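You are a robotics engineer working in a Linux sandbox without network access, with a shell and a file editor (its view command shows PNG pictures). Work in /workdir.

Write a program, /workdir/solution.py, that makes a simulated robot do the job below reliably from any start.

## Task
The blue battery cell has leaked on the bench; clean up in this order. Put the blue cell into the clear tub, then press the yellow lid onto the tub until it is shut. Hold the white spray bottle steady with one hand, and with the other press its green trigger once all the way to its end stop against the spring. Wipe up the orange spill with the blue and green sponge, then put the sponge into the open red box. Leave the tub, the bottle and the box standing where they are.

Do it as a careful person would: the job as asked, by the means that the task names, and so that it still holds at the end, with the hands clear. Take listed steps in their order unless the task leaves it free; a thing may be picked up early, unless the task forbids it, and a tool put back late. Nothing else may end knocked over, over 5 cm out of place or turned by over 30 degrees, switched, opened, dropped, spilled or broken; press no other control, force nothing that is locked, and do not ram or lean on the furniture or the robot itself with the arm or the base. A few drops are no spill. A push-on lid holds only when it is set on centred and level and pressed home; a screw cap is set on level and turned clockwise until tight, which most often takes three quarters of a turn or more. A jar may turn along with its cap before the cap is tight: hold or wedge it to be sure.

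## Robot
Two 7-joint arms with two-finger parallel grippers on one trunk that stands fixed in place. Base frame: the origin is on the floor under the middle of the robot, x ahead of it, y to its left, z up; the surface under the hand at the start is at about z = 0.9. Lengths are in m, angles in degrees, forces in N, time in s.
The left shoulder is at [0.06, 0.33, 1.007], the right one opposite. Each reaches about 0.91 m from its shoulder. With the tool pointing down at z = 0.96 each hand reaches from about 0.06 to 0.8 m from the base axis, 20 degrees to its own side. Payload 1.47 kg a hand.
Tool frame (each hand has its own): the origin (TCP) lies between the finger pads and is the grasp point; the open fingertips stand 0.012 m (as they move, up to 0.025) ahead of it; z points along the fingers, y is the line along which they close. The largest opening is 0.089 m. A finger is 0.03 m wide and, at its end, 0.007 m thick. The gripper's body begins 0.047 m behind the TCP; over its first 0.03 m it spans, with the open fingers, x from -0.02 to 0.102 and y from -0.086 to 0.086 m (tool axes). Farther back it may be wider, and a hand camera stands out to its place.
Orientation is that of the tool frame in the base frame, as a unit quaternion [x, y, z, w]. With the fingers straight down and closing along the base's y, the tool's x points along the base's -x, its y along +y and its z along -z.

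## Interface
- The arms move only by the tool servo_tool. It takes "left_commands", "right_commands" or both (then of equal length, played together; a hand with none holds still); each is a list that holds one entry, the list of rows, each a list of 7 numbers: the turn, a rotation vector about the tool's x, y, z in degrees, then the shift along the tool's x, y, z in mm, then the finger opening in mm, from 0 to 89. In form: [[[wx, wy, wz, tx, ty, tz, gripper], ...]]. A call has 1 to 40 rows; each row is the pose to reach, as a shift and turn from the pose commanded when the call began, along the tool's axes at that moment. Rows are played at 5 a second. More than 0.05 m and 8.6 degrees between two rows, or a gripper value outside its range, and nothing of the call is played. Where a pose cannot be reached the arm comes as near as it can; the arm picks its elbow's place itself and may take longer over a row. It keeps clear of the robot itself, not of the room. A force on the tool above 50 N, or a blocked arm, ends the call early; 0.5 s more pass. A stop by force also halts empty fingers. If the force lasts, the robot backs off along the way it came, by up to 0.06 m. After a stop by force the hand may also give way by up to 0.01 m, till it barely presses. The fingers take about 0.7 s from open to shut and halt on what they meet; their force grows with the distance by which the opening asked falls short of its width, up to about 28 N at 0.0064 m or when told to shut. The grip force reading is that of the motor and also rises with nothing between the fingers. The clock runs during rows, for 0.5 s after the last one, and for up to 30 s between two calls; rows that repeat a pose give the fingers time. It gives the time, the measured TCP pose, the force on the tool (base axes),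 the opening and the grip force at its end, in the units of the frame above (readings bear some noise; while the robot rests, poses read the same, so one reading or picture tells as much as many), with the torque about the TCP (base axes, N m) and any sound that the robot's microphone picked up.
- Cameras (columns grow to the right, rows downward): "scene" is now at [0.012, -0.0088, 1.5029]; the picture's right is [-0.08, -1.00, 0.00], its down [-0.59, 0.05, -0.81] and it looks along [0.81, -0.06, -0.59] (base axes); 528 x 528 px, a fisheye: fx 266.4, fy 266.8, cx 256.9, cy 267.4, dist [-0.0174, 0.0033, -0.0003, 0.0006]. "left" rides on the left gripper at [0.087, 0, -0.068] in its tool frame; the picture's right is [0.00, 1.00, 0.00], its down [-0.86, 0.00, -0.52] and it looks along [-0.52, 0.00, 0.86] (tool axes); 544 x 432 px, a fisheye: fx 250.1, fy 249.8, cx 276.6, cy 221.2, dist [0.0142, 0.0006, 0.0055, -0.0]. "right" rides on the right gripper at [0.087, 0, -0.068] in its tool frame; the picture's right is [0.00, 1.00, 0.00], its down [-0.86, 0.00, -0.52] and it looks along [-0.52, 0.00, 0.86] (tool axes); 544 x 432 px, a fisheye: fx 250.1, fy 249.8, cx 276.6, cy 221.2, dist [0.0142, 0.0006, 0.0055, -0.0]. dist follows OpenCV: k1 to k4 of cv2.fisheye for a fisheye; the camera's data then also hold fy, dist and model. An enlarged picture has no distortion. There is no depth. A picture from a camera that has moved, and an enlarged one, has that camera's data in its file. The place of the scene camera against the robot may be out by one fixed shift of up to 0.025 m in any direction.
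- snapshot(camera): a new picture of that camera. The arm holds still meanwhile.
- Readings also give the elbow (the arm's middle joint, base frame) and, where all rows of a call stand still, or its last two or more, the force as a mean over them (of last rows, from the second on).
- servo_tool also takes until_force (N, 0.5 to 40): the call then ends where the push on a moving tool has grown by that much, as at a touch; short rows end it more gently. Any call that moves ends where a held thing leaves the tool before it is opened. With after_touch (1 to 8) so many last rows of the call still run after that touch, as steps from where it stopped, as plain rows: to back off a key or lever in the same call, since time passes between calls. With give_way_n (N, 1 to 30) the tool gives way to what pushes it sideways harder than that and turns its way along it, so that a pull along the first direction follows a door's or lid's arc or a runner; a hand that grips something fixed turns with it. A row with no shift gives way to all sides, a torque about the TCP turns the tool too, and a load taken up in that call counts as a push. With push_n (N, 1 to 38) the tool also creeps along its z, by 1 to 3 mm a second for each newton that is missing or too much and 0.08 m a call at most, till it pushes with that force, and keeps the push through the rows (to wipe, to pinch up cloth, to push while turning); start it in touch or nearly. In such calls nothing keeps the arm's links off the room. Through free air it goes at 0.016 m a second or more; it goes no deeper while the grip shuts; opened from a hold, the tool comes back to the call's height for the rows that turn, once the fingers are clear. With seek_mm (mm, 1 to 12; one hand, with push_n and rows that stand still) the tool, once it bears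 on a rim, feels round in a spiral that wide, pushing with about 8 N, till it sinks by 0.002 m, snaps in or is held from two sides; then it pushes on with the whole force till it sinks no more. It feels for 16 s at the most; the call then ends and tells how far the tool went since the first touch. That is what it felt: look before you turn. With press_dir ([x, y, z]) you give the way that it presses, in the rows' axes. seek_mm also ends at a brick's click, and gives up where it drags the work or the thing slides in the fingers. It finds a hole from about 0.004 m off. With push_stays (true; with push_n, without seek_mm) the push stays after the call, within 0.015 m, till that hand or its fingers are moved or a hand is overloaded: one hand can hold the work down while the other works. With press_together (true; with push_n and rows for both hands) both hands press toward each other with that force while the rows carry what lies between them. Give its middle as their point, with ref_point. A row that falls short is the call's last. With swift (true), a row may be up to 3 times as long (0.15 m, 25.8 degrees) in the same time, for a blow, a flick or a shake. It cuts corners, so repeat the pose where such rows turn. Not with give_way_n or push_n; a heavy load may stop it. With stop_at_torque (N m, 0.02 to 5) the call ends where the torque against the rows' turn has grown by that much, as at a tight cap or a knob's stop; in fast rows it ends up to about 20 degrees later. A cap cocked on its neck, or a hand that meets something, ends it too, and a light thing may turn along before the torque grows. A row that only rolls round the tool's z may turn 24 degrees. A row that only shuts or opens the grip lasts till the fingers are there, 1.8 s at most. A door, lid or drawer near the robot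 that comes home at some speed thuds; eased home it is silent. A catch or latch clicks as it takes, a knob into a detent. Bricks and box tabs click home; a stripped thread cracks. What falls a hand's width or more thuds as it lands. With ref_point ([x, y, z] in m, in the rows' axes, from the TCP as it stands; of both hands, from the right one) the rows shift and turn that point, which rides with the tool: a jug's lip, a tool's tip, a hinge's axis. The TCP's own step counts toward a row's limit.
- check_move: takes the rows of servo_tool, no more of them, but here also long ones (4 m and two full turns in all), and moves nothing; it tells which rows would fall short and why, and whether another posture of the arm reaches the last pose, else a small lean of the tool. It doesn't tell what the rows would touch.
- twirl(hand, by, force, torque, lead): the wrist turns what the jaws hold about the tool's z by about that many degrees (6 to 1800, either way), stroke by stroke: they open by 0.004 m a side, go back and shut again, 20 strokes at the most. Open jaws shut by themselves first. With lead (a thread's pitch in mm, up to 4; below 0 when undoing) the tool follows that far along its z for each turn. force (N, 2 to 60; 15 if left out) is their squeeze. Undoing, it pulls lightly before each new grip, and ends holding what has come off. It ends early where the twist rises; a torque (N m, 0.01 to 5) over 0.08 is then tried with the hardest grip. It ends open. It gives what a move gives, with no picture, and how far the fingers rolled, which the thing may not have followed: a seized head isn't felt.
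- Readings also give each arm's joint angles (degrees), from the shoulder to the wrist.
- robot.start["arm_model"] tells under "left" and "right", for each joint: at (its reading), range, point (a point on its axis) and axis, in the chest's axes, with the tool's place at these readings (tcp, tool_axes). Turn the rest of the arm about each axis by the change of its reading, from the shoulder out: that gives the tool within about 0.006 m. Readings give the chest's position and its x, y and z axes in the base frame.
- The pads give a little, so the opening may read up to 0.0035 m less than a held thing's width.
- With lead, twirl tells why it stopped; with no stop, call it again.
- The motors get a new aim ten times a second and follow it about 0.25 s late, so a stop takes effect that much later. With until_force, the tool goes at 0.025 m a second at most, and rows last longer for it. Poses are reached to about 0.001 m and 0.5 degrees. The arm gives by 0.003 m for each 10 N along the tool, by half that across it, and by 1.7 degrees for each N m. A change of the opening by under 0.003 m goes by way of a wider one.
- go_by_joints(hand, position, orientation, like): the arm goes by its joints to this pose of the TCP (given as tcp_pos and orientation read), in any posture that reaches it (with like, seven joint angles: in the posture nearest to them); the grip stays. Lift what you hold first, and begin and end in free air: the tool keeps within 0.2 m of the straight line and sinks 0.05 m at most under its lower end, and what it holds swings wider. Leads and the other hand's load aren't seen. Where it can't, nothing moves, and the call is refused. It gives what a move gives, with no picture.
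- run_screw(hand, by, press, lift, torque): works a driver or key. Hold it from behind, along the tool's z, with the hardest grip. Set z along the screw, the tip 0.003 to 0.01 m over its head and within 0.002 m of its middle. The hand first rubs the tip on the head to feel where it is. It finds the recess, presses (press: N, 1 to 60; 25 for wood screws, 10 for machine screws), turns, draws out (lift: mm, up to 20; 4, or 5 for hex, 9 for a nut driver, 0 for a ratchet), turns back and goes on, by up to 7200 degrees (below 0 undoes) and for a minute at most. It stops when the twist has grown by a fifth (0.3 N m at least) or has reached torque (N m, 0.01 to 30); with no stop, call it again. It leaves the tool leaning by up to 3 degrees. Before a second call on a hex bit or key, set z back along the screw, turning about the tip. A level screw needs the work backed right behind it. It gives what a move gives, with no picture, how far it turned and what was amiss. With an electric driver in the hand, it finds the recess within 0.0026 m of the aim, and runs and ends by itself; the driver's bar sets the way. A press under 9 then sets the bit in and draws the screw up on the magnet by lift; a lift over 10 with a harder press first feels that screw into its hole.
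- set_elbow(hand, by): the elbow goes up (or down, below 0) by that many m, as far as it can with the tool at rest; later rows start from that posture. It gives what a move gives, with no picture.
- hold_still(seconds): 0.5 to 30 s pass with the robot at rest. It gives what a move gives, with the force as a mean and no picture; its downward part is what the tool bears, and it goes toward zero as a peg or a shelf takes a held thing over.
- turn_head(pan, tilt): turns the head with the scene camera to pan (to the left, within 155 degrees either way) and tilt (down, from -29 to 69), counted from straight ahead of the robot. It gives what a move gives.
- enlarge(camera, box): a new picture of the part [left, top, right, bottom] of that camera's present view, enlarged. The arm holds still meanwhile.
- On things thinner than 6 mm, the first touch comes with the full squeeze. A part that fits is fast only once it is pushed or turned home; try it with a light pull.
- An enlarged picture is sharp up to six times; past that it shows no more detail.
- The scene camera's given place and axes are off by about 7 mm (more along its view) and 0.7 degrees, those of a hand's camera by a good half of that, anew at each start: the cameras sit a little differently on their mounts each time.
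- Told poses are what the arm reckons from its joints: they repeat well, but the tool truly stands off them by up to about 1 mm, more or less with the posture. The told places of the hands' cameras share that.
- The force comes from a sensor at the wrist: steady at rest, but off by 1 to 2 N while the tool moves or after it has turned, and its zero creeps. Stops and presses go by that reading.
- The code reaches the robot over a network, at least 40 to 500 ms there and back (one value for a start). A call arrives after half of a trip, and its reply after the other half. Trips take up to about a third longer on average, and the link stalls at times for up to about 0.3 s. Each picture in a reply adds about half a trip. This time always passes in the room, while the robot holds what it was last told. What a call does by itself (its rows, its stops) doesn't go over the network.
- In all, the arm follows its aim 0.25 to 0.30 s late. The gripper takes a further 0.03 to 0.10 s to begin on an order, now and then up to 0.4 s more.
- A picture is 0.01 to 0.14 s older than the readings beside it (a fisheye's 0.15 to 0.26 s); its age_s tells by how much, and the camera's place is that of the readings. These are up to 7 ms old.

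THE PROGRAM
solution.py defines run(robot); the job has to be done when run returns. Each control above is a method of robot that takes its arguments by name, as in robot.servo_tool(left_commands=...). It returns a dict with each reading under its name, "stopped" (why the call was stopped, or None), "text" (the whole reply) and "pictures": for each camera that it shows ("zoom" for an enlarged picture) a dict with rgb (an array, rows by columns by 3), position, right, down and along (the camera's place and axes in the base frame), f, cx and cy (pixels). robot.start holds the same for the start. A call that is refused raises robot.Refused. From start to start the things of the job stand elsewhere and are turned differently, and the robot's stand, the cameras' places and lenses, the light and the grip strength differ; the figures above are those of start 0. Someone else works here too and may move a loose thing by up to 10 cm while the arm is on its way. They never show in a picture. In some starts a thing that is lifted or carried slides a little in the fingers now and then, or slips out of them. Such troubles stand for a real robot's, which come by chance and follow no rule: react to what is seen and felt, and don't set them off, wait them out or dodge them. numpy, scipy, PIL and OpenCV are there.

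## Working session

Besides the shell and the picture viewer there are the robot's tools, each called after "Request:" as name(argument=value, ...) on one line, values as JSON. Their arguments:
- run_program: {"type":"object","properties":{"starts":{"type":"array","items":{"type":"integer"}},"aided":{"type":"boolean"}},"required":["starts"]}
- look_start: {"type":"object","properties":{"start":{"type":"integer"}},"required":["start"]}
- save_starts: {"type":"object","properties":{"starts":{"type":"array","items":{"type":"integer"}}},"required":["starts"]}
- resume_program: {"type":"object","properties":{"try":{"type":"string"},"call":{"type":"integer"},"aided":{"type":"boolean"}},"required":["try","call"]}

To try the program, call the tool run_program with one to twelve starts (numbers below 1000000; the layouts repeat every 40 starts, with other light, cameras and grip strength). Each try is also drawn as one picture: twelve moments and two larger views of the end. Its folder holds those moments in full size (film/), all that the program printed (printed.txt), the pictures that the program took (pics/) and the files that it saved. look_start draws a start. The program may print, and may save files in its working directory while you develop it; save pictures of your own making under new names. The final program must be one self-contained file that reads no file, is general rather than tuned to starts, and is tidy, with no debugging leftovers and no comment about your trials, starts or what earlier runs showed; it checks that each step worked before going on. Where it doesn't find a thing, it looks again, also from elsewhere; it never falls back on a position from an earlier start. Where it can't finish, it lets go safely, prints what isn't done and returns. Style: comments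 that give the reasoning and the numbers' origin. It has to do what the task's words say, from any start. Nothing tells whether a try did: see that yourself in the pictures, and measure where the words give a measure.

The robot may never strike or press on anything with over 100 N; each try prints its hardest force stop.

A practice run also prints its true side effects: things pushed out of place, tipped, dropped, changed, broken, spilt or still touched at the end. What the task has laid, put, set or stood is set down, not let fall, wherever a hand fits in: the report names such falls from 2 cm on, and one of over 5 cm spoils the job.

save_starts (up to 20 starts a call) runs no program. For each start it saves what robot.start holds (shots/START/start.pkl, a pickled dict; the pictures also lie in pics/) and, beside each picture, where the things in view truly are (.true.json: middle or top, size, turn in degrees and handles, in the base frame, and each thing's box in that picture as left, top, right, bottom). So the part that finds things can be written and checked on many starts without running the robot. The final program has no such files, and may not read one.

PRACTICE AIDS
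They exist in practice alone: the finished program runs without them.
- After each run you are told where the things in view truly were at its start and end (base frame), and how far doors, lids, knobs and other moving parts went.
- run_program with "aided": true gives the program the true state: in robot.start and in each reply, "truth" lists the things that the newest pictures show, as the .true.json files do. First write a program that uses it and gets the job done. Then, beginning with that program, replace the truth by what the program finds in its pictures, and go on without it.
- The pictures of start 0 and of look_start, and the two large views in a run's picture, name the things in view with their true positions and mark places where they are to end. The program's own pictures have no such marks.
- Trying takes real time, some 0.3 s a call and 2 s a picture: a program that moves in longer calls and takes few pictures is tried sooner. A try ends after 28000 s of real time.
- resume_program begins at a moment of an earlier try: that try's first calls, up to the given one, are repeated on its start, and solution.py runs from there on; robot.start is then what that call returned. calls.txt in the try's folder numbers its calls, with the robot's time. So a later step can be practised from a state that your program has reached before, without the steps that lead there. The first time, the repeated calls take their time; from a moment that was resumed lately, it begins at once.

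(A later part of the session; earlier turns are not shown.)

```bash
cd /workdir; cat src/p00_head.py src/p10_geom.py src/p20_world.py
```

```text
"""Clean up after a leaked battery cell: tub the cell, shut the tub, spray, wipe, bin the sponge."""
import copy

import cv2
import numpy as np
from scipy import ndimage
from scipy.optimize import least_squares
from scipy.sparse.csgraph import dijkstra
from scipy.spatial.transform import Rotation


class Trouble(Exception):
    """A step did not go as planned; the message says what was seen or felt."""


class Refusal(Trouble):
    """The robot refused a call, and nothing moved."""


# ---------------------------------------------------------------- geometry

UP = np.array([0.0, 0.0, 1.0])
HANDS = ("left", "right")
OTHER = {"left": "right", "right": "left"}


def unit(v):
    v = np.asarray(v, float)
    return v / np.linalg.norm(v, axis=-1, keepdims=True)


def heading(az):
    """Level unit vector at an azimuth in degrees."""
    a = np.radians(az)
    return np.stack([np.cos(a), np.sin(a), 0.0 * a], -1)


def azimuth(v):
    v = np.asarray(v, float)
    return np.degrees(np.arctan2(v[..., 1], v[..., 0]))


def wrap(deg, period=360.0):
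    return (deg + period / 2) % period - period / 2


def at_height(p, z):
    return np.array([p[0], p[1], z])


def turn(axis, deg):
    """Rotation matrices about axis 0, 1 or 2, for one angle or an array of them."""
    a = np.radians(np.asarray(deg, float))
    i, j = (axis + 1) % 3, (axis + 2) % 3
    R = np.zeros(a.shape + (3, 3))
    R[..., axis, axis] = 1
    R[..., i, i] = R[..., j, j] = np.cos(a)
    R[..., j, i] = np.sin(a)
    R[..., i, j] = -np.sin(a)
    return R


def tool(az, tilt=0.0, roll=0.0):
    """Tool axes with the fingers leaning from straight down toward az. At roll 0 they close
    level and the camera hangs on the near, lower side; at roll 180 it rides on top."""
    return turn(2, az) @ turn(1, 180.0 - np.asarray(tilt, float)) @ turn(2, roll)


def apply(R, v):
    return np.einsum("...ij,...j->...i", R, v)


def grid(*axes):
    """Every combination of the given values, as one flat array per axis."""
    return [g.ravel() for g in np.meshgrid(*[np.asarray(a, float) for a in axes], indexing="ij")]


# ---------------------------------------------------------------- the arms

# The fingertips swing on 55 mm links: 12 mm ahead of the TCP when open, 25 mm at most.
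def tip_ahead(opening):
    return -0.030 + np.sqrt(0.055 ** 2 - (opening / 2 - 0.009) ** 2)


class Arm:
    """Kinematics of one arm, taken from the robot's own arm model. Joint angles are in degrees.
    Joints 1, 3, 5 and 7 roll about the stretched arm, joints 2, 4 and 6 bend it."""

    def __init__(self, model, chest):
        points, axes = np.array(model["point"]), unit(model["axis"])
        tcp = np.array(model["tcp"])
        for i, angle in enumerate(model["at"]):      # undo the readings: the arm stands straight up
            R = Rotation.from_rotvec(-angle * axes[i], degrees=True).as_matrix()
            points[i + 1:] = (points[i + 1:] - points[i]) @ R.T + points[i]
            axes[i + 1:] = axes[i + 1:] @ R.T
            tcp = R @ (tcp - points[i]) + points[i]
        self.shoulder = points[0] + chest
        self.sign = np.sign(axes.sum(1))
        self.upper, self.fore = points[3] - points[0], points[5] - points[3]
        self.wrist = tcp - points[5]
        self.low, self.high = np.array(model["range"]).T

    def frames(self, q):
        """Places and axes of the upper arm, the forearm, the wrist and the tool."""
        q = np.asarray(q, float) * self.sign
        R3 = turn(2, q[..., 0]) @ turn(1, q[..., 1]) @ turn(2, q[..., 2])
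        elbow = self.shoulder + R3 @ self.upper
        R4 = R3 @ turn(1, q[..., 3])
        wrist = elbow + R4 @ self.fore
        R6 = R4 @ turn(2, q[..., 4]) @ turn(1, q[..., 5])
        return [(self.shoulder + 0 * elbow, R3), (elbow, R4), (wrist, R6),
                (wrist + R6 @ self.wrist, R6 @ turn(2, q[..., 6] + 180))]

    def pose(self, q):
        return self.frames(q)[3]

    def solve(self, p, R, q7, bend, flip):
        """Joint angles (NaN where there are none) for TCP poses. Joint 7 fixes the elbow's
        place; bend and flip (+1 or -1) pick the branch at the wrist and at the shoulder."""
        R6 = R @ turn(2, -self.sign[6] * q7 - 180)
        reach = p - R6 @ self.wrist - self.shoulder
        a, b = np.linalg.norm(self.upper), np.linalg.norm(self.fore)
        straight = np.arctan2(self.upper[0], self.upper[2]) - np.arctan2(self.fore[0], self.fore[2])
        with np.errstate(invalid="ignore"):
            q4 = np.degrees(straight + np.arccos(((reach ** 2).sum(-1) - a * a - b * b) / (2 * a * b)))
            v4 = turn(1, -q4) @ self.upper + self.fore
            v6 = apply(np.swapaxes(R6, -1, -2), reach)
            q6 = np.degrees(bend * np.arccos(v4[..., 2] / np.hypot(v6[..., 0], v6[..., 2]))
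                            - np.arctan2(v6[..., 0], v6[..., 2]))
        q5 = azimuth(v4) - azimuth(apply(turn(1, q6), v6))
        R3 = R6 @ turn(1, -q6) @ turn(2, -q5) @ turn(1, -q4)
        q1 = np.degrees(np.arctan2(flip * R3[..., 1, 2], flip * R3[..., 0, 2]))
        q2 = flip * np.degrees(np.arccos(np.clip(R3[..., 2, 2], -1, 1)))
        q3 = np.degrees(np.arctan2(flip * R3[..., 2, 1], -flip * R3[..., 2, 0]))
        q = np.stack([q1, q2, q3, q4, q5, q6, self.sign[6] * q7 + 0 * q1], -1) * self.sign
        return wrap(q - 90.0 * (np.arange(7) == 3)) + 90.0 * (np.arange(7) == 3)

    def spare_reach(self, p, R):
        """How much farther the wrist could go, with joint 7 turned to the best, before the arm is nearly straight."""
        line = p - self.wrist[2] * R[..., 2] - self.shoulder
        along = (line * R[..., 2]).sum(-1)
        beside = np.linalg.norm(np.cross(line, R[..., 2]), axis=-1) - abs(self.wrist[0])
        return np.linalg.norm(self.upper) + np.linalg.norm(self.fore) - 0.007 - np.hypot(along, beside)

    def slack(self, q):
        """Degrees left to the nearest joint end; -1 where there is no solution."""
        return np.nan_to_num(np.minimum(q - self.low, self.high - q).min(-1), nan=-1.0)

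    def follow(self, q, p, R):
        """The postures that least joint motion takes from q to the nearby poses p, R, as the
        servo does, and the miss in m (a radian counts as 0.3 m)."""
        q = np.array(q, float)
        for step in range(7):
            f = self.frames(q)
            miss = np.concatenate([p - f[3][0], 0.3 * Rotation.from_matrix(
                R @ np.swapaxes(f[3][1], -1, -2)).as_rotvec()], -1)
            if step == 6 or np.abs(miss).max() < 2e-4:
                return q, np.linalg.norm(miss, axis=-1)
            axes = np.stack([UP + 0 * f[0][0], turn(2, q[..., 0] * self.sign[0])[..., 1], f[0][1][..., 2],
                             f[1][1][..., 1], f[1][1][..., 2], f[2][1][..., 1], f[2][1][..., 2]], -2)
            axes = axes * self.sign[:, None]
            arms = f[3][0][..., None, :] - np.stack([f[i][0] for i in (0, 0, 0, 1, 2, 2, 3)], -2)
            J = np.concatenate([np.cross(axes, arms), 0.3 * axes], -1)
            gram = np.swapaxes(J, -1, -2) @ J + 2e-5 * np.eye(6)
            q += np.clip(np.degrees((J @ np.linalg.solve(gram, miss[..., None]))[..., 0]), -20, 20)

# ---------------------------------------------------------------- room for the arms

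def hand_spheres(opening):
    """Spheres (x, y, z, radius) that cover the hand, in tool axes, the finger plates first. The
    body and the camera get 5 mm to spare; the fingers and the block on the body's back get none,
    since they have to come close to things."""
    tip, y = tip_ahead(opening), opening / 2
    knuckle = np.arcsin((y - 0.009) / 0.055) + 0.49      # its corner swings 28 degrees outside the link
    plates = [(0.0115, y + 0.0035, tip - 0.0035, 0.0035), (0.0105, y + 0.0045, tip - 0.018, 0.005),
              (0.0105, y + 0.0045, tip - 0.033, 0.005)]
    links = [(0.010, y + 0.010, tip - 0.048, 0.008), (0.006, y + 0.019, tip - 0.064, 0.011)]
    sides = [(0, y + 0.009, tip - 0.036, 0.007), (0, 0.035 + 0.044 * np.sin(knuckle), 0.044 * np.cos(knuckle) - 0.091, 0.014),
             (0, 0.046, -0.074, 0.018), (0, 0.030, -0.070, 0.027), (0, 0.021, -0.103, 0.038),
             (-0.044, 0.007, -0.091, 0.018), (-0.044, 0.007, -0.107, 0.018)]
    middle = [(0, 0, -0.070, 0.027), (0, 0, -0.140, 0.049), (0, 0, -0.185, 0.052),
              (0.092, 0, -0.079, 0.026), (0.062, 0, -0.106, 0.016)]
    return np.array([(a * x, b * y, z, r) for x, y, z, r in plates + links for a in (1, -1) for b in (1, -1)]
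                    + [(x, b * y, z, r) for x, y, z, r in sides for b in (1, -1)] + middle)


# Spheres round the upper arm, the forearm and the wrist, fitted to their outlines plus 1 cm.
LINK_SPHERES = [np.array([(0, 0, 0.10, 0.11), (0, 0, 0.20, 0.07)]),
                np.array([(0, 0, 0, 0.095), (-0.04, 0, 0.06, 0.095), (-0.0775, 0, 0.13, 0.07),
                          (-0.0775, 0, 0.20, 0.06), (-0.0775, 0, 0.27, 0.07)]),
                np.array([(0, 0, 0, 0.072), (-0.076, 0, -0.003, 0.068)])]
NO_LOAD = np.zeros((0, 4))


def placed(spheres, p, R):
    """Spheres given in a frame, as (..., n, 4) in the base frame."""
    centres = p[..., None, :] + spheres[:, :3] @ np.swapaxes(R, -1, -2)
    return np.concatenate([centres, np.broadcast_to(spheres[:, 3:], centres.shape[:-1] + (1,))], -1)


def gap(a, b):
    """Least distance between two sets of spheres."""
    p, q = a[..., :3], b[..., :3]
    square = (p * p).sum(-1)[..., :, None] + (q * q).sum(-1)[..., None, :] - 2 * p @ np.swapaxes(q, -1, -2)
    return (np.sqrt(np.abs(square)) - a[..., :, None, 3] - b[..., None, :, 3]).min((-1, -2))


class Solid:
    """A block with rounded upright edges (so also a cylinder); with a wall it is a tube."""

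    def __init__(self, centre, axes, half, corner=0.0, wall=0.0):
        self.centre, self.axes, self.half = np.asarray(centre, float), axes, np.asarray(half, float)
        self.corner, self.wall = corner, wall

    def distance(self, P):
        q = np.abs((P - self.centre) @ self.axes) - self.half
        x, y, z = q[..., 0] + self.corner, q[..., 1] + self.corner, q[..., 2]
        side = np.hypot(np.maximum(x, 0), np.maximum(y, 0)) + np.minimum(np.maximum(x, y), 0) - self.corner
        if self.wall:
            side = np.abs(side + self.wall / 2) - self.wall / 2
        return np.hypot(np.maximum(side, 0), np.maximum(z, 0)) + np.minimum(np.maximum(side, z), 0)

    def moved(self, p, R=np.eye(3)):
        return Solid(p + R @ self.centre, R @ self.axes, self.half, self.corner, self.wall)

    def outline(self):
        """Points round the lower and the upper face."""
        way = heading(np.arange(7.5, 360, 15) if self.corner else np.arange(45, 360, 90))
        rim = np.sign(way) * (self.half - self.corner) + self.corner * way
        return self.centre + np.vstack([rim - self.half[2] * UP, rim + self.half[2] * UP]) @ self.axes.T


def block(x, y, z, corner=0.0, wall=0.0):
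    """A solid from its extents; a single number stands for that much to either side."""
    low, high = np.array([(-e, e) if np.isscalar(e) else e for e in (x, y, z)]).T
    return Solid((low + high) / 2, np.eye(3), (high - low) / 2, corner, wall)


def drum(radius, z, wall=0.0):
    return block(radius, radius, z, radius, wall)


class Planner:
    """Finds postures and ways that keep clear of the named obstacles and of the robot itself."""

    def __init__(self, rig):
        self.rig = rig
        self.obstacles = {}
        self.random = np.random.default_rng(0)
        # The head's pole, the unseen room behind, the plate that carries the arms, and their feet.
        self.trunk = [drum(0.045, (0, 1.6)), block((-2, -0.32), 2, (0, 3)), block(0.16, 0.45, (0, 0.76))]
        self.trunk += [drum(0.07, (-1, 0.05)).moved(arm.shoulder) for arm in rig.arms.values()]

    def room(self, spheres, skip=(), more=()):
        """Least distance from the spheres to the obstacles."""
        solids = [s for name, group in self.obstacles.items() if name not in skip for s in group]
        sets = spheres.reshape(-1, *spheres.shape[-2:])
        middle = sets[..., :3].mean(1)
        size = (np.linalg.norm(sets[..., :3] - middle[:, None], axis=-1) + sets[..., 3]).max(1)
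        room = np.ones(len(sets))
        for solid in solids + list(more):
            d = solid.distance(middle) - size      # beyond 5 cm this bound will do
            near = d < np.minimum(room, 0.05)
            d[near] = (solid.distance(sets[near, :, :3]) - sets[near, :, 3]).min(1)
            room = np.minimum(room, d)
        return room.reshape(spheres.shape[:-2])

    def body(self, hand, q, opening, load=NO_LOAD):
        """Spheres of the three links and of the hand with its load."""
        frames = self.rig.arms[hand].frames(q)
        return ([placed(s, *f) for s, f in zip(LINK_SPHERES, frames)]
                + [placed(np.vstack([hand_spheres(opening), load]), *frames[3])])

    def standing(self, hand):
        """Spheres of an arm as it stands now."""
        return np.concatenate(self.body(hand, self.rig.joints(hand), self.rig.opening[hand]))

    def hand_room(self, p, R, opening, load=NO_LOAD, skip=(), other=None):
        """Room round a hand; skip names what its fingers and its load may touch."""
        own = hand_spheres(opening)
        near, rest = placed(np.vstack([own[:12], load]), p, R), placed(own[12:], p, R)
        d = np.minimum(self.room(near, skip, self.trunk), self.room(rest, (), self.trunk))
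        return d if other is None else np.minimum(d, gap(np.concatenate([near, rest], -2), other))

    def arm_room(self, hand, q, other):
        upper, fore, wrist, fist = self.body(hand, q, 0.089)
        fist = fist[..., -13:, :]
        links = np.concatenate([fore, wrist], -2)
        d = np.minimum(self.room(upper[..., 1:, :], (), self.trunk[:1]), self.room(links, (), self.trunk))
        if other is not None:
            d = np.minimum(d, gap(np.concatenate([upper, links], -2), other))
        # The spheres are generous, so the arm may come 15 mm into its own.
        folded = np.minimum(gap(np.concatenate([wrist, fist], -2), upper), gap(fist, fore[..., :4, :]))
        return np.minimum(d, folded + 0.015)

    def postures(self, hand, p, R):
        """All postures, 12 degrees of joint 7 apart, for each of the poses: pose index, angles."""
        q7, bend, flip = grid(np.arange(-162, 163, 12), (-1, 1), (-1, 1))
        arm = self.rig.arms[hand]
        q = arm.solve(p[:, None], R[:, None], q7, bend, flip)
        index, branch = np.nonzero(arm.slack(q) > 6)
        return index, q[index, branch]

    def strain(self, hand, q, room):
        """How awkward a posture is: little room, a joint near its end, a straight or low elbow, a
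        wrist that is straight or bent the unusual way."""
        arm = self.rig.arms[hand]
        return (np.maximum(0, 1 - room / 0.04) ** 2 + np.maximum(0, 1 - arm.slack(q) / 30) ** 2
                + np.maximum(0, 1 - (q[..., 3] - 23) / 25) ** 2 + np.clip(1 - q[..., 5] / 35, 0, 1.2)
                + 2 * np.maximum(0, 1.15 - arm.frames(q)[1][0][..., 2]))

    def reach(self, hand, poses, opening, cost=0.0, load=NO_LOAD, skip=(), other="standing", keep=4, tries=250):
        """Picks among candidates, each a short run of straight moves. poses lists the run's
        (places, axes), the hardest to reach first. Gives (cost, candidate, postures along the
        run) for the best few."""
        arm = self.rig.arms[hand]
        other = self.standing(OTHER[hand]) if isinstance(other, str) else other
        count = max(max(np.size(p) // 3, np.size(R) // 9) for p, R in poses)
        poses = [(np.broadcast_to(p, (count, 3)), np.broadcast_to(R, (count, 3, 3))) for p, R in poses]
        cost = np.broadcast_to(cost, count).astype(float)
        alive, room = np.nonzero(np.isfinite(cost))[0], np.ones(count)
        between = [(p + s * (q - p), R) for (p, R), (q, _) in zip(poses, poses[1:])
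                   for s in np.linspace(0, 1, min(int(np.linalg.norm(q - p, axis=1).max() / 0.025), 5) + 2)[1:-1]]
        for p, R in poses + between:
            alive = alive[arm.spare_reach(p[alive], R[alive]) > -0.005]
            room[alive] = np.minimum(room[alive], self.hand_room(p[alive], R[alive], opening, load, skip, other))
            alive = alive[room[alive] > 0]
        cost += np.maximum(0, 1 - room / 0.02) ** 2
        alive = alive[np.argsort(cost[alive], kind="stable")]
        found = []
        for chunk in np.split(alive, range(tries, len(alive), tries)):
            if len(chunk) and (len(found) < keep or cost[chunk[0]] < found[0][0] - 0.6):
                found += self._runs(hand, [(p[chunk], R[chunk]) for p, R in poses], cost[chunk], chunk, other, keep)
                found.sort(key=lambda f: f[0])
        return found[:keep]

    def _runs(self, hand, poses, cost, names, other, keep):
        arm = self.rig.arms[hand]
        index, q = self.postures(hand, *poses[0])
        if not len(q):
            return []
        room = self.arm_room(hand, q, other)
        travel = np.linalg.norm(q - self.rig.joints(hand), axis=-1) / 500
        rank = np.where(room > 0, cost[index] + travel + self.strain(hand, q, room), np.inf)
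        best = np.argsort(rank)[:400 + 4 * keep]
        best = best[np.isfinite(rank[best])]
        index, q, travel = index[best], q[best], travel[best]
        worst, run = self.strain(hand, q, room[best]), [q]
        for (p0, R0), (p1, R1) in zip(poses, poses[1:]):
            if not len(q):
                return []
            steps = int(np.linalg.norm(p1 - p0, axis=-1).max() / 0.06) + 1
            swing = Rotation.from_matrix(np.swapaxes(R0[index], -1, -2) @ R1[index]).as_rotvec()
            for s in np.arange(1, steps + 1) / steps:
                before = q
                q, miss = arm.follow(q, (p0 + s * (p1 - p0))[index], R0[index] @ Rotation.from_rotvec(s * swing).as_matrix())
                room = self.arm_room(hand, q, other)
                fine = (miss < 5e-4) & (room > 0) & (arm.slack(q) > 4) & (np.abs(q - before).max(-1) < 45)
                worst = np.where(fine, np.maximum(worst, self.strain(hand, q, room)), np.inf)
            run.append(q)
        total, found = cost[index] + travel + worst, {}
        for i in np.argsort(total):
            if np.isfinite(total[i]) and len(found) < keep:      # one posture of each kind per candidate
                kind = (index[i], *(q[i, [0, 4, 5]] // (120, 180, 180)))
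                found.setdefault(kind, (total[i], names[index[i]], [q[i] for q in run]))
        return list(found.values())

    def way(self, hand, goal, load, bench):
        """Postures between which the joints can go straight to the goal: the shortest way through
        random postures, each leg checked only when it is wanted. None if there is no way. A load
        stays over the bench if it can, since what falls to the floor is out of reach."""
        arm, opening = self.rig.arms[hand], self.rig.opening[hand]
        other = self.standing(OTHER[hand])

        def room(q):
            p, R = arm.pose(q)
            d = np.minimum(self.hand_room(p, R, opening, load, (), other), self.arm_room(hand, q, other))
            return np.minimum(d, bench.inside(p + R @ load[:, :3].mean(0)) / 3) if len(load) and bench and margin > 0.01 else d

        def passable(a, b):
            q = np.linspace(nodes[a], nodes[b], int(np.abs(nodes[a] - nodes[b]).max() / 2.5) + 3)
            p = arm.pose(q)[0]
            wanted = np.minimum(ends[0] + 0.1 * np.linalg.norm(p - tips[0], axis=1),
                                ends[1] + 0.1 * np.linalg.norm(p - tips[1], axis=1)) - 0.003
            return bool(np.all(room(q) > np.minimum(wanted, margin)))

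        nodes, margin = np.array([self.rig.joints(hand), goal]), 0.02
        ends, tips = room(nodes), arm.pose(nodes)[0]
        if passable(0, 1):
            return [goal]
        for spread, margin in ((15, 0.02), (35, 0.015), (60, 0.008)):
            # Raised and drawn-back copies of both ends are the likeliest stops; the rest is random.
            p, R = arm.pose(nodes[:2])
            shifts = [0.06 * UP, 0.14 * UP, 0.25 * UP, -0.07 * R[:, :, 2], 0.1 * (UP - R[:, :, 2])]
            eased = np.vstack([arm.follow(nodes[:2], p + shift, R)[0] for shift in shifts])
            pairs = eased[self.random.integers(len(eased), size=(2, 400))]
            share = self.random.random((400, 1))
            extra = np.vstack([eased, share * pairs[0] + (1 - share) * pairs[1] + self.random.normal(0, spread, (400, 7))])
            extra = extra[(arm.slack(extra) > 5) & (room(extra) > margin)]
            nodes = np.vstack([nodes[:2], extra[:130]])
            length = np.linalg.norm((nodes[:, None] - nodes) * [1, 1, 1, 1, 0.6, 0.6, 0.4], axis=-1) + 25
            checked = set()
            for _ in range(350):
                total, before = dijkstra(length, indices=0, return_predecessors=True)
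                if not np.isfinite(total[1]):
                    break
                chain = [1]
                while chain[0] != 0:
                    chain.insert(0, before[chain[0]])
                for a, b in zip(chain, chain[1:]):
                    if (a, b) not in checked and not passable(a, b):
                        length[a, b] = length[b, a] = 0      # no edge
                        break
                    checked.add((a, b))
                else:
                    return list(nodes[chain[1:]])
        return None
```

```bash
cd /workdir; cat src/p30_rig.py src/p40_things.py src/p45_bench.py src/p50_view.py
```

```text
# ---------------------------------------------------------------- driving the robot

class Rig:
    """The robot's controls, in base-frame poses, with the latest readings."""

    def __init__(self, robot):
        self.robot, self.state = robot, robot.start
        chest = np.array(robot.start["chest position"])
        self.arms = {h: Arm(robot.start["arm_model"][h], chest) for h in HANDS}
        self.opening = {h: min(0.089, robot.start[h + "_grip_width"]) for h in HANDS}
        self.aim = {h: self.pose(h) for h in HANDS}      # rows count from the commanded pose

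    def call(self, name, **arguments):
        try:
            reply = getattr(self.robot, name)(**arguments)
        except self.robot.Refused as refusal:
            raise Refusal(f"{name} was refused: {refusal}") from None
        if "left_tcp_pos" in reply:
            self.state = reply
        return reply

    def pose(self, hand):
        return (np.array(self.state[hand + "_tcp_pos"]),
                Rotation.from_quat(self.state[hand + "_orientation"]).as_matrix())

    def joints(self, hand):
        return np.array(self.state[hand + "_joint angles"])

    def force(self, hand):
        return np.array(self.state[hand + "_force"])

    def width(self, hand):
        return self.state[hand + "_grip_width"]

    def rows(self, poses, **options):
        """Plays up to 40 poses (place, axes, opening) per hand; tells why the call was stopped, if it was."""
        for hand, run in poses.items():
            p0, R0 = self.aim[hand]
            options[hand + "_commands"] = [[[*Rotation.from_matrix(R0.T @ R).as_rotvec(degrees=True).tolist(),
                                             *(1000 * R0.T @ (p - p0)).tolist(), float(np.clip(1000 * g, 0, 89))] for p, R, g in run]]
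        reply = self.call("servo_tool", **options)
        for hand, run in poses.items():
            self.opening[hand] = run[-1][2]
            # After a stop or a row that fell short the robot counts from where the hand is.
            self.aim[hand] = self.pose(hand) if reply["stopped"] or "out of reach" in reply["text"] else run[-1][:2]
        return reply["stopped"]

    def glide(self, hand, *stops, opening=None, speed=0.15, rest=0, **options):
        """Straight moves through places or (place, axes), at five rows a second."""
        p0, R0 = self.aim[hand]
        opening = self.opening[hand] if opening is None else opening
        poses = []
        for stop in stops:
            p1, R1 = stop if isinstance(stop, tuple) else (stop, R0)
            swing = Rotation.from_matrix(R0.T @ R1).as_rotvec()
            n = int(max(np.linalg.norm(p1 - p0) * 5 / speed, np.degrees(np.linalg.norm(swing)) / 7)) + 1
            poses += [(p0 + s * (p1 - p0), R0 @ Rotation.from_rotvec(s * swing).as_matrix(), opening)
                      for s in np.arange(1, n + 1) / n]
            p0, R0 = p1, R1
        poses += [(p0, R0, opening)] * rest
        for first in range(0, len(poses), 40):
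            stopped = self.rows({hand: poses[first:first + 40]}, **options)
            if stopped:
                return stopped
        return None

    def move(self, hand, *stops, **options):
        """A glide that is expected to meet nothing."""
        stopped = self.glide(hand, *stops, **options)
        if stopped:
            raise Trouble(stopped)

    def fingers(self, hand, opening):
        """Sets the opening and waits for the fingers; gives the width that they came to."""
        self.rows({hand: [(*self.aim[hand], opening)]})
        return self.width(hand)

    def swing(self, hand, goal):
        """Goes straight to a posture by the joints; tells whether the arm kept to that line. The
        robot picks the posture for a pose itself, and only from near by is its pick the one meant;
        hence pieces of 50 degrees. A piece that it refuses is played as rows."""
        arm, start = self.arms[hand], self.joints(hand)
        for q in np.linspace(start, goal, int(np.abs(goal - start).max() / 50) + 2)[1:]:
            p, R = arm.pose(q)
            try:
                stopped = self.call("go_by_joints", hand=hand, position=p.tolist(), like=q.tolist(),
                                    orientation=Rotation.from_matrix(R).as_quat().tolist())["stopped"]
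                self.aim[hand] = self.pose(hand)
            except Refusal:
                stopped = self.glide(hand, *zip(*arm.pose(np.linspace(self.joints(hand), q, 6)[1:])), speed=0.2)
            if stopped:
                raise Trouble(stopped)
            if np.abs(self.joints(hand) - q).max() > 14 or np.linalg.norm(self.pose(hand)[0] - p) > 0.01:
                return False
        return True

# ---------------------------------------------------------------- the things

BENCH = 0.9                 # height of the bench top, as given with the task
LID_RADIUS, LID_HEIGHT = 0.053, 0.0095
TUB_RADIUS, TUB_HEIGHT = 0.049, 0.082
SHUT_HEIGHT = 0.086         # the lid's top when it is home
SPONGE_HALF = np.array([0.048, 0.033, 0.016])
FLOOR = 0.003               # thickness of the tub's and the box's floor
BOX_HINGE = np.array([0.0, 0.053, 0.062]), turn(0, 75)      # its lid stands open by 105 degrees

# Coloured parts of each thing in its own axes, measured on the things. The cell and the sponge,
# which may come to lie another way up, count from their middle, the others from their foot.
# The bottle counts from under its neck, with x toward the trigger.
PARTS = {
    "cell": [("blue", drum(0.009, 0.032))] + [("metal", drum(0.009, (z - 0.0003, z + 0.0003))) for z in (-0.0323, 0.0323)],
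    "tub": [("clear", drum(TUB_RADIUS, (0, TUB_HEIGHT), wall=0.003))],
    "lid": [("yellow", drum(LID_RADIUS, (0, LID_HEIGHT)))],
    "sponge": [("blue", block(0.047, 0.032, (-0.016, 0.007), 0.008)), ("green", block(0.047, 0.032, (0.007, 0.016), 0.008))],
    "box": [("red", block(0.075, 0.050, (0, 0.060), wall=0.003)),
            ("red", block(0.077, (0, 0.104), (-0.004, 0)).moved(*BOX_HINGE)),
            ("metal", block(0.040, (0.050, 0.100), (-0.030, -0.004)).moved(*BOX_HINGE))],
    "bottle": [("label", block(0.051, 0.029, (0, 0.115), 0.024)), ("white", block(0.041, 0.026, (0.115, 0.145), 0.022)),
               ("white", block(0.027, 0.020, (0.145, 0.170), 0.019)), ("white", drum(0.014, (0.170, 0.208))),
               ("green", drum(0.016, (0.208, 0.228))), ("green", drum(0.0105, (0.228, 0.240))),
               ("white", block((-0.041, 0.046), 0.012, (0.240, 0.271))), ("white", block((-0.041, -0.02), 0.012, (0.228, 0.240))),
               ("green", block((0.046, 0.060), 0.008, (0.251, 0.268))), ("green", block((0.037, 0.046), 0.007, (0.197, 0.245)))],
}


def balls(xs, ys, zs, radius):
    return np.column_stack([*grid(xs, ys, zs), np.full(len(xs) * len(ys) * len(zs), radius)])


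def ring(radius, z=0.0, count=72):
    return radius * heading(np.arange(count) * 360 / count) + z * UP


# Spheres that fill the things. A squeezed sponge spreads at its ends, so its corners get 2 mm more.
FILLING = {
    "bottle": np.vstack([balls([-0.022, 0.022], [0], [0.03, 0.07, 0.11], 0.03), balls([0], [0], [0.145], 0.03),
                         balls([0], [0], [0.185, 0.215], 0.016), balls([-0.026, 0, 0.026, 0.045], [0], [0.255], 0.016)]),
    "cell": balls([0], [0], np.linspace(-0.024, 0.024, 4), 0.0095),
    "lid": np.column_stack([np.vstack([ring(0.048, 0.005, 24), ring(0.025, 0.005, 8)]), np.full(32, 0.005)]),
    "sponge": np.vstack([balls([-0.032, 0, 0.032], [-0.017, 0.017], [0], 0.016),
                         balls([-0.043, 0.043], [-0.028, 0, 0.028], [-0.011, 0.011], 0.005)]),
}


class Thing:
    """A thing of the job at a place, with its axes."""

    def __init__(self, name, p, R):
        self.name, self.p, self.R = name, np.asarray(p, float), R
        self.views = []      # the close looks that it was placed by

    def parts(self):
        return [(colour, solid.moved(self.p, self.R)) for colour, solid in PARTS[self.name]]

    def solids(self):
        return [solid for _, solid in self.parts()]

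    def filling(self, spare=0.0):
        return placed(FILLING[self.name], self.p, self.R) + (0, 0, 0, spare)

    def middle(self):
        return self.p + {"bottle": 0.22, "tub": TUB_HEIGHT, "box": 0.06}.get(self.name, 0.0) * UP

    def turned(self, yaw):
        """The thing's axes after turns about the vertical."""
        return turn(2, yaw) @ self.R


class Bench:
    """The bench top: a rectangle with its middle, its axes and its half sides."""

    def __init__(self, middle, yaw, half):
        self.p, self.R, self.half = at_height(middle, BENCH), turn(2, yaw), np.asarray(half, float)

    def inside(self, P):
        """How far points lie within the nearest edge."""
        return (self.half - np.abs((P - self.p) @ self.R)[..., :2]).min(-1)

    def edge_spots(self, inset, p):
        """Spots along all edges, that far inside and every 4 cm from those nearest to p, and the
        azimuth that leads inward from each."""
        spots, inward = [], []
        for axis, side in ((0, -1), (0, 1), (1, -1), (1, 1)):
            out, length = side * self.R[:, axis], self.half[1 - axis] - 0.08
            for t in np.arange(((p - self.p) @ self.R[:, 1 - axis] + length) % 0.04 - length, length, 0.04):
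                spots.append(self.p + (self.half[axis] - inset) * out + t * self.R[:, 1 - axis])
                inward.append(azimuth(-out))
        return np.array(spots), np.array(inward)

    def outward(self, p):
        """The way to the edge that is nearest to p."""
        local = ((p - self.p) @ self.R)[:2]
        axis = (self.half - np.abs(local)).argmin()
        return np.sign(local[axis]) * self.R[:, axis]

    def solids(self):
        """The top, 4 cm thick, and the frame and drawers under it, which stand 2 cm back."""
        x, y = self.half
        return [solid.moved(self.p, self.R) for solid in (block(x, y, (-0.04, 0)), block(x - 0.02, y, (-BENCH, -0.04)))]

# ---------------------------------------------------------------- pictures

# Hue, its tolerance (degrees) and half the saturation of each colour, with the bench made grey.
# The tolerances shut out the lime cells in the tray and the teal of the analyser.
COLOURS = {"red": (2, 13, 0.35), "orange": (28, 10, 0.24), "yellow": (52, 13, 0.25),
           "green": (128, 26, 0.20), "blue": (218, 12, 0.24)}


def sight_spheres(opening):
    """Spheres that cover all that a hand hides; its camera is left out."""
    spheres = hand_spheres(opening)[:-2]
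    return np.vstack([spheres, spheres[:20] * (0, 1, 1, 1)]) + (0, 0, 0, 0.006)


class View:
    """A hand camera's picture: where points show in it, and its layers. These are the brightness,
    how much each pixel has of each colour, and "free", which is 0 where the picture tells nothing."""

    def __init__(self, picture, tool_pose, mount):
        self.tool = tool_pose
        self.p = np.array(picture["position"]) + tool_pose[1] @ mount
        self.R = np.column_stack([picture["right"], picture["down"], picture["along"]])
        self.focal, self.centre = np.array([picture["f"], picture["fy"]]), np.array([picture["cx"], picture["cy"]])
        self.bulge = [*picture["dist"][::-1], 1.0]
        # Most of what a camera sees here is grey, so the median tint is the camera's own.
        rgb = picture["rgb"].astype(np.float32)
        plain = rgb[(rgb.min(-1) > 50) & (rgb.max(-1) < 250)]
        rgb /= (np.median(plain / plain.mean(-1, keepdims=True), 0) * np.percentile(plain.mean(-1), 60)).astype(np.float32)
        hue, saturation, value = cv2.split(cv2.cvtColor(rgb, cv2.COLOR_RGB2HSV))
        # The hue of black is noise, and that of overexposed white is the tint's opposite.
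        saturation *= np.clip(value / 0.3, 0, 1) * np.clip((250 - picture["rgb"].min(-1).astype(np.float32)) / 40, 0, 1)
        self.layers = {name: np.clip((wide - np.abs(wrap(hue - middle))) / 5 + 0.5, 0, 1) * np.clip(1.5 * saturation / half - 1, 0, 1)
                       for name, (middle, wide, half) in COLOURS.items()}
        grey = rgb.mean(-1)
        slope = np.hypot(*np.gradient(blur(grey, 1)))      # an edge is what stands out from the grain
        self.layers.update(grey=grey, tint=saturation, edge=slope ** 2 / (slope ** 2 + 4 * np.median(slope[value > 0.5]) ** 2))
        self.layers["free"] = np.ones_like(grey)

    def without(self, *spheres):
        """This view less what the spheres hide, and less the lens's rim beyond 60 degrees."""
        spheres, (rows, columns) = np.vstack([NO_LOAD, *spheres]), self.layers["free"].shape
        rays = self.rays(np.dstack(np.meshgrid(np.arange(1.5, columns, 4), np.arange(1.5, rows, 4))))
        toward = spheres[:, :3] - self.p
        blocked = rays @ toward.T > np.sqrt(np.maximum((toward ** 2).sum(-1) - spheres[:, 3] ** 2, 0))
        free = ~blocked.any(-1) & (rays @ self.R[:, 2] > 0.5)
        view = copy.copy(self)
        view.layers = dict(self.layers, free=np.minimum(self.layers["free"], cv2.resize(free.astype(np.float32), (columns, rows))))
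        return view

    def project(self, P):
        d = (P - self.p) @ self.R
        aside = np.hypot(d[..., 0], d[..., 1]) + 1e-9
        angle = np.arctan2(aside, d[..., 2])
        return self.centre + self.focal * d[..., :2] * (angle * np.polyval(self.bulge, angle ** 2) / aside)[..., None]

    def rays(self, pixels):
        xy = (pixels - self.centre) / self.focal
        angle = bent = np.linalg.norm(xy, axis=-1, keepdims=True) + 1e-9
        for _ in range(4):
            angle = bent / np.polyval(self.bulge, angle ** 2)
        return np.concatenate([xy * np.sin(angle) / bent, np.cos(angle)], -1) @ self.R.T

    def sample(self, P, *names):
        """Layers at a sheet of points, (rows, columns, 3); 0 beyond the picture."""
        where = self.project(P).astype(np.float32)
        return [cv2.remap(self.layers[name], where, None, cv2.INTER_LINEAR) for name in names]

    def blobs(self, colour):
        """Downward lines of sight to the largest patches of a colour."""
        _, _, stats, centres = cv2.connectedComponentsWithStats((self.layers[colour] * self.layers["free"] > 0.5).astype(np.uint8))
        order = 1 + np.argsort(-stats[1:, cv2.CC_STAT_AREA])[:25]
        rays = self.rays(centres[order[stats[order, cv2.CC_STAT_AREA] > 10]])
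        return rays[rays[:, 2] < -0.1]


def sheet(middle, half, step):
    """A level square of points, x along its rows' index and y along its columns'."""
    ticks = np.arange(-round(half / step), round(half / step) + 1) * step
    return middle + np.dstack([*np.meshgrid(ticks, ticks, indexing="ij"), np.zeros((len(ticks),) * 2)])


def blur(image, sigma):
    return cv2.GaussianBlur(image, (0, 0), sigma)


def climb(score, start, steps):
    """The best point near the start, by grids of seven points a side with these steps."""
    best = np.array(start, float)
    for step in steps:
        near = best + np.column_stack(grid(*[np.arange(-3, 4)] * len(best))) * step
        best = near[score(near).argmax()]
    return best


# Edges that outline an open finger for its camera, in mm of tool axes: both ends and the way outward.
FINGER_EDGES = [((14.5, 47, 11), (14.5, 52, 11), (0, 0, 1)), ((14.5, 52.5, 9), (14.5, 52.5, -3), (0, 1, 0)),
                ((11, 44.5, 10), (-11, 44.5, 10), (0, -1, 0)), ((-14, 44.5, 7), (-14, 44.5, -17), (0, -1, 0))]


def mount_error(views):
    """How far a hand's camera truly stands from its given place, in tool axes: the shift that puts
    the outline of the open fingers where its views show it. The brightest of all views has the
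    black fingers against a bright ground."""
    p, R = views[0].tool
    views[0].layers["bright"] = blur(np.minimum(np.max([view.layers["grey"] for view in views], 0), 0.9), 1)
    edges = [(np.linspace(a, b, 6) * (1, side, 1), np.tile(out, (6, 1)) * (1, side, 1)) for a, b, out in FINGER_EDGES for side in (1, -1)]
    points, out = (np.vstack(column) / 1000 for column in zip(*edges))

    def contrast(shifts):
        outside, inside = (views[0].sample(p + (points + side * out - shifts[:, None]) @ R.T, "bright")[0] for side in (1, -1))
        return (outside - inside).mean(1)

    return climb(contrast, np.zeros(3), (0.003, 0.001, 0.0005, 0.0002))
```

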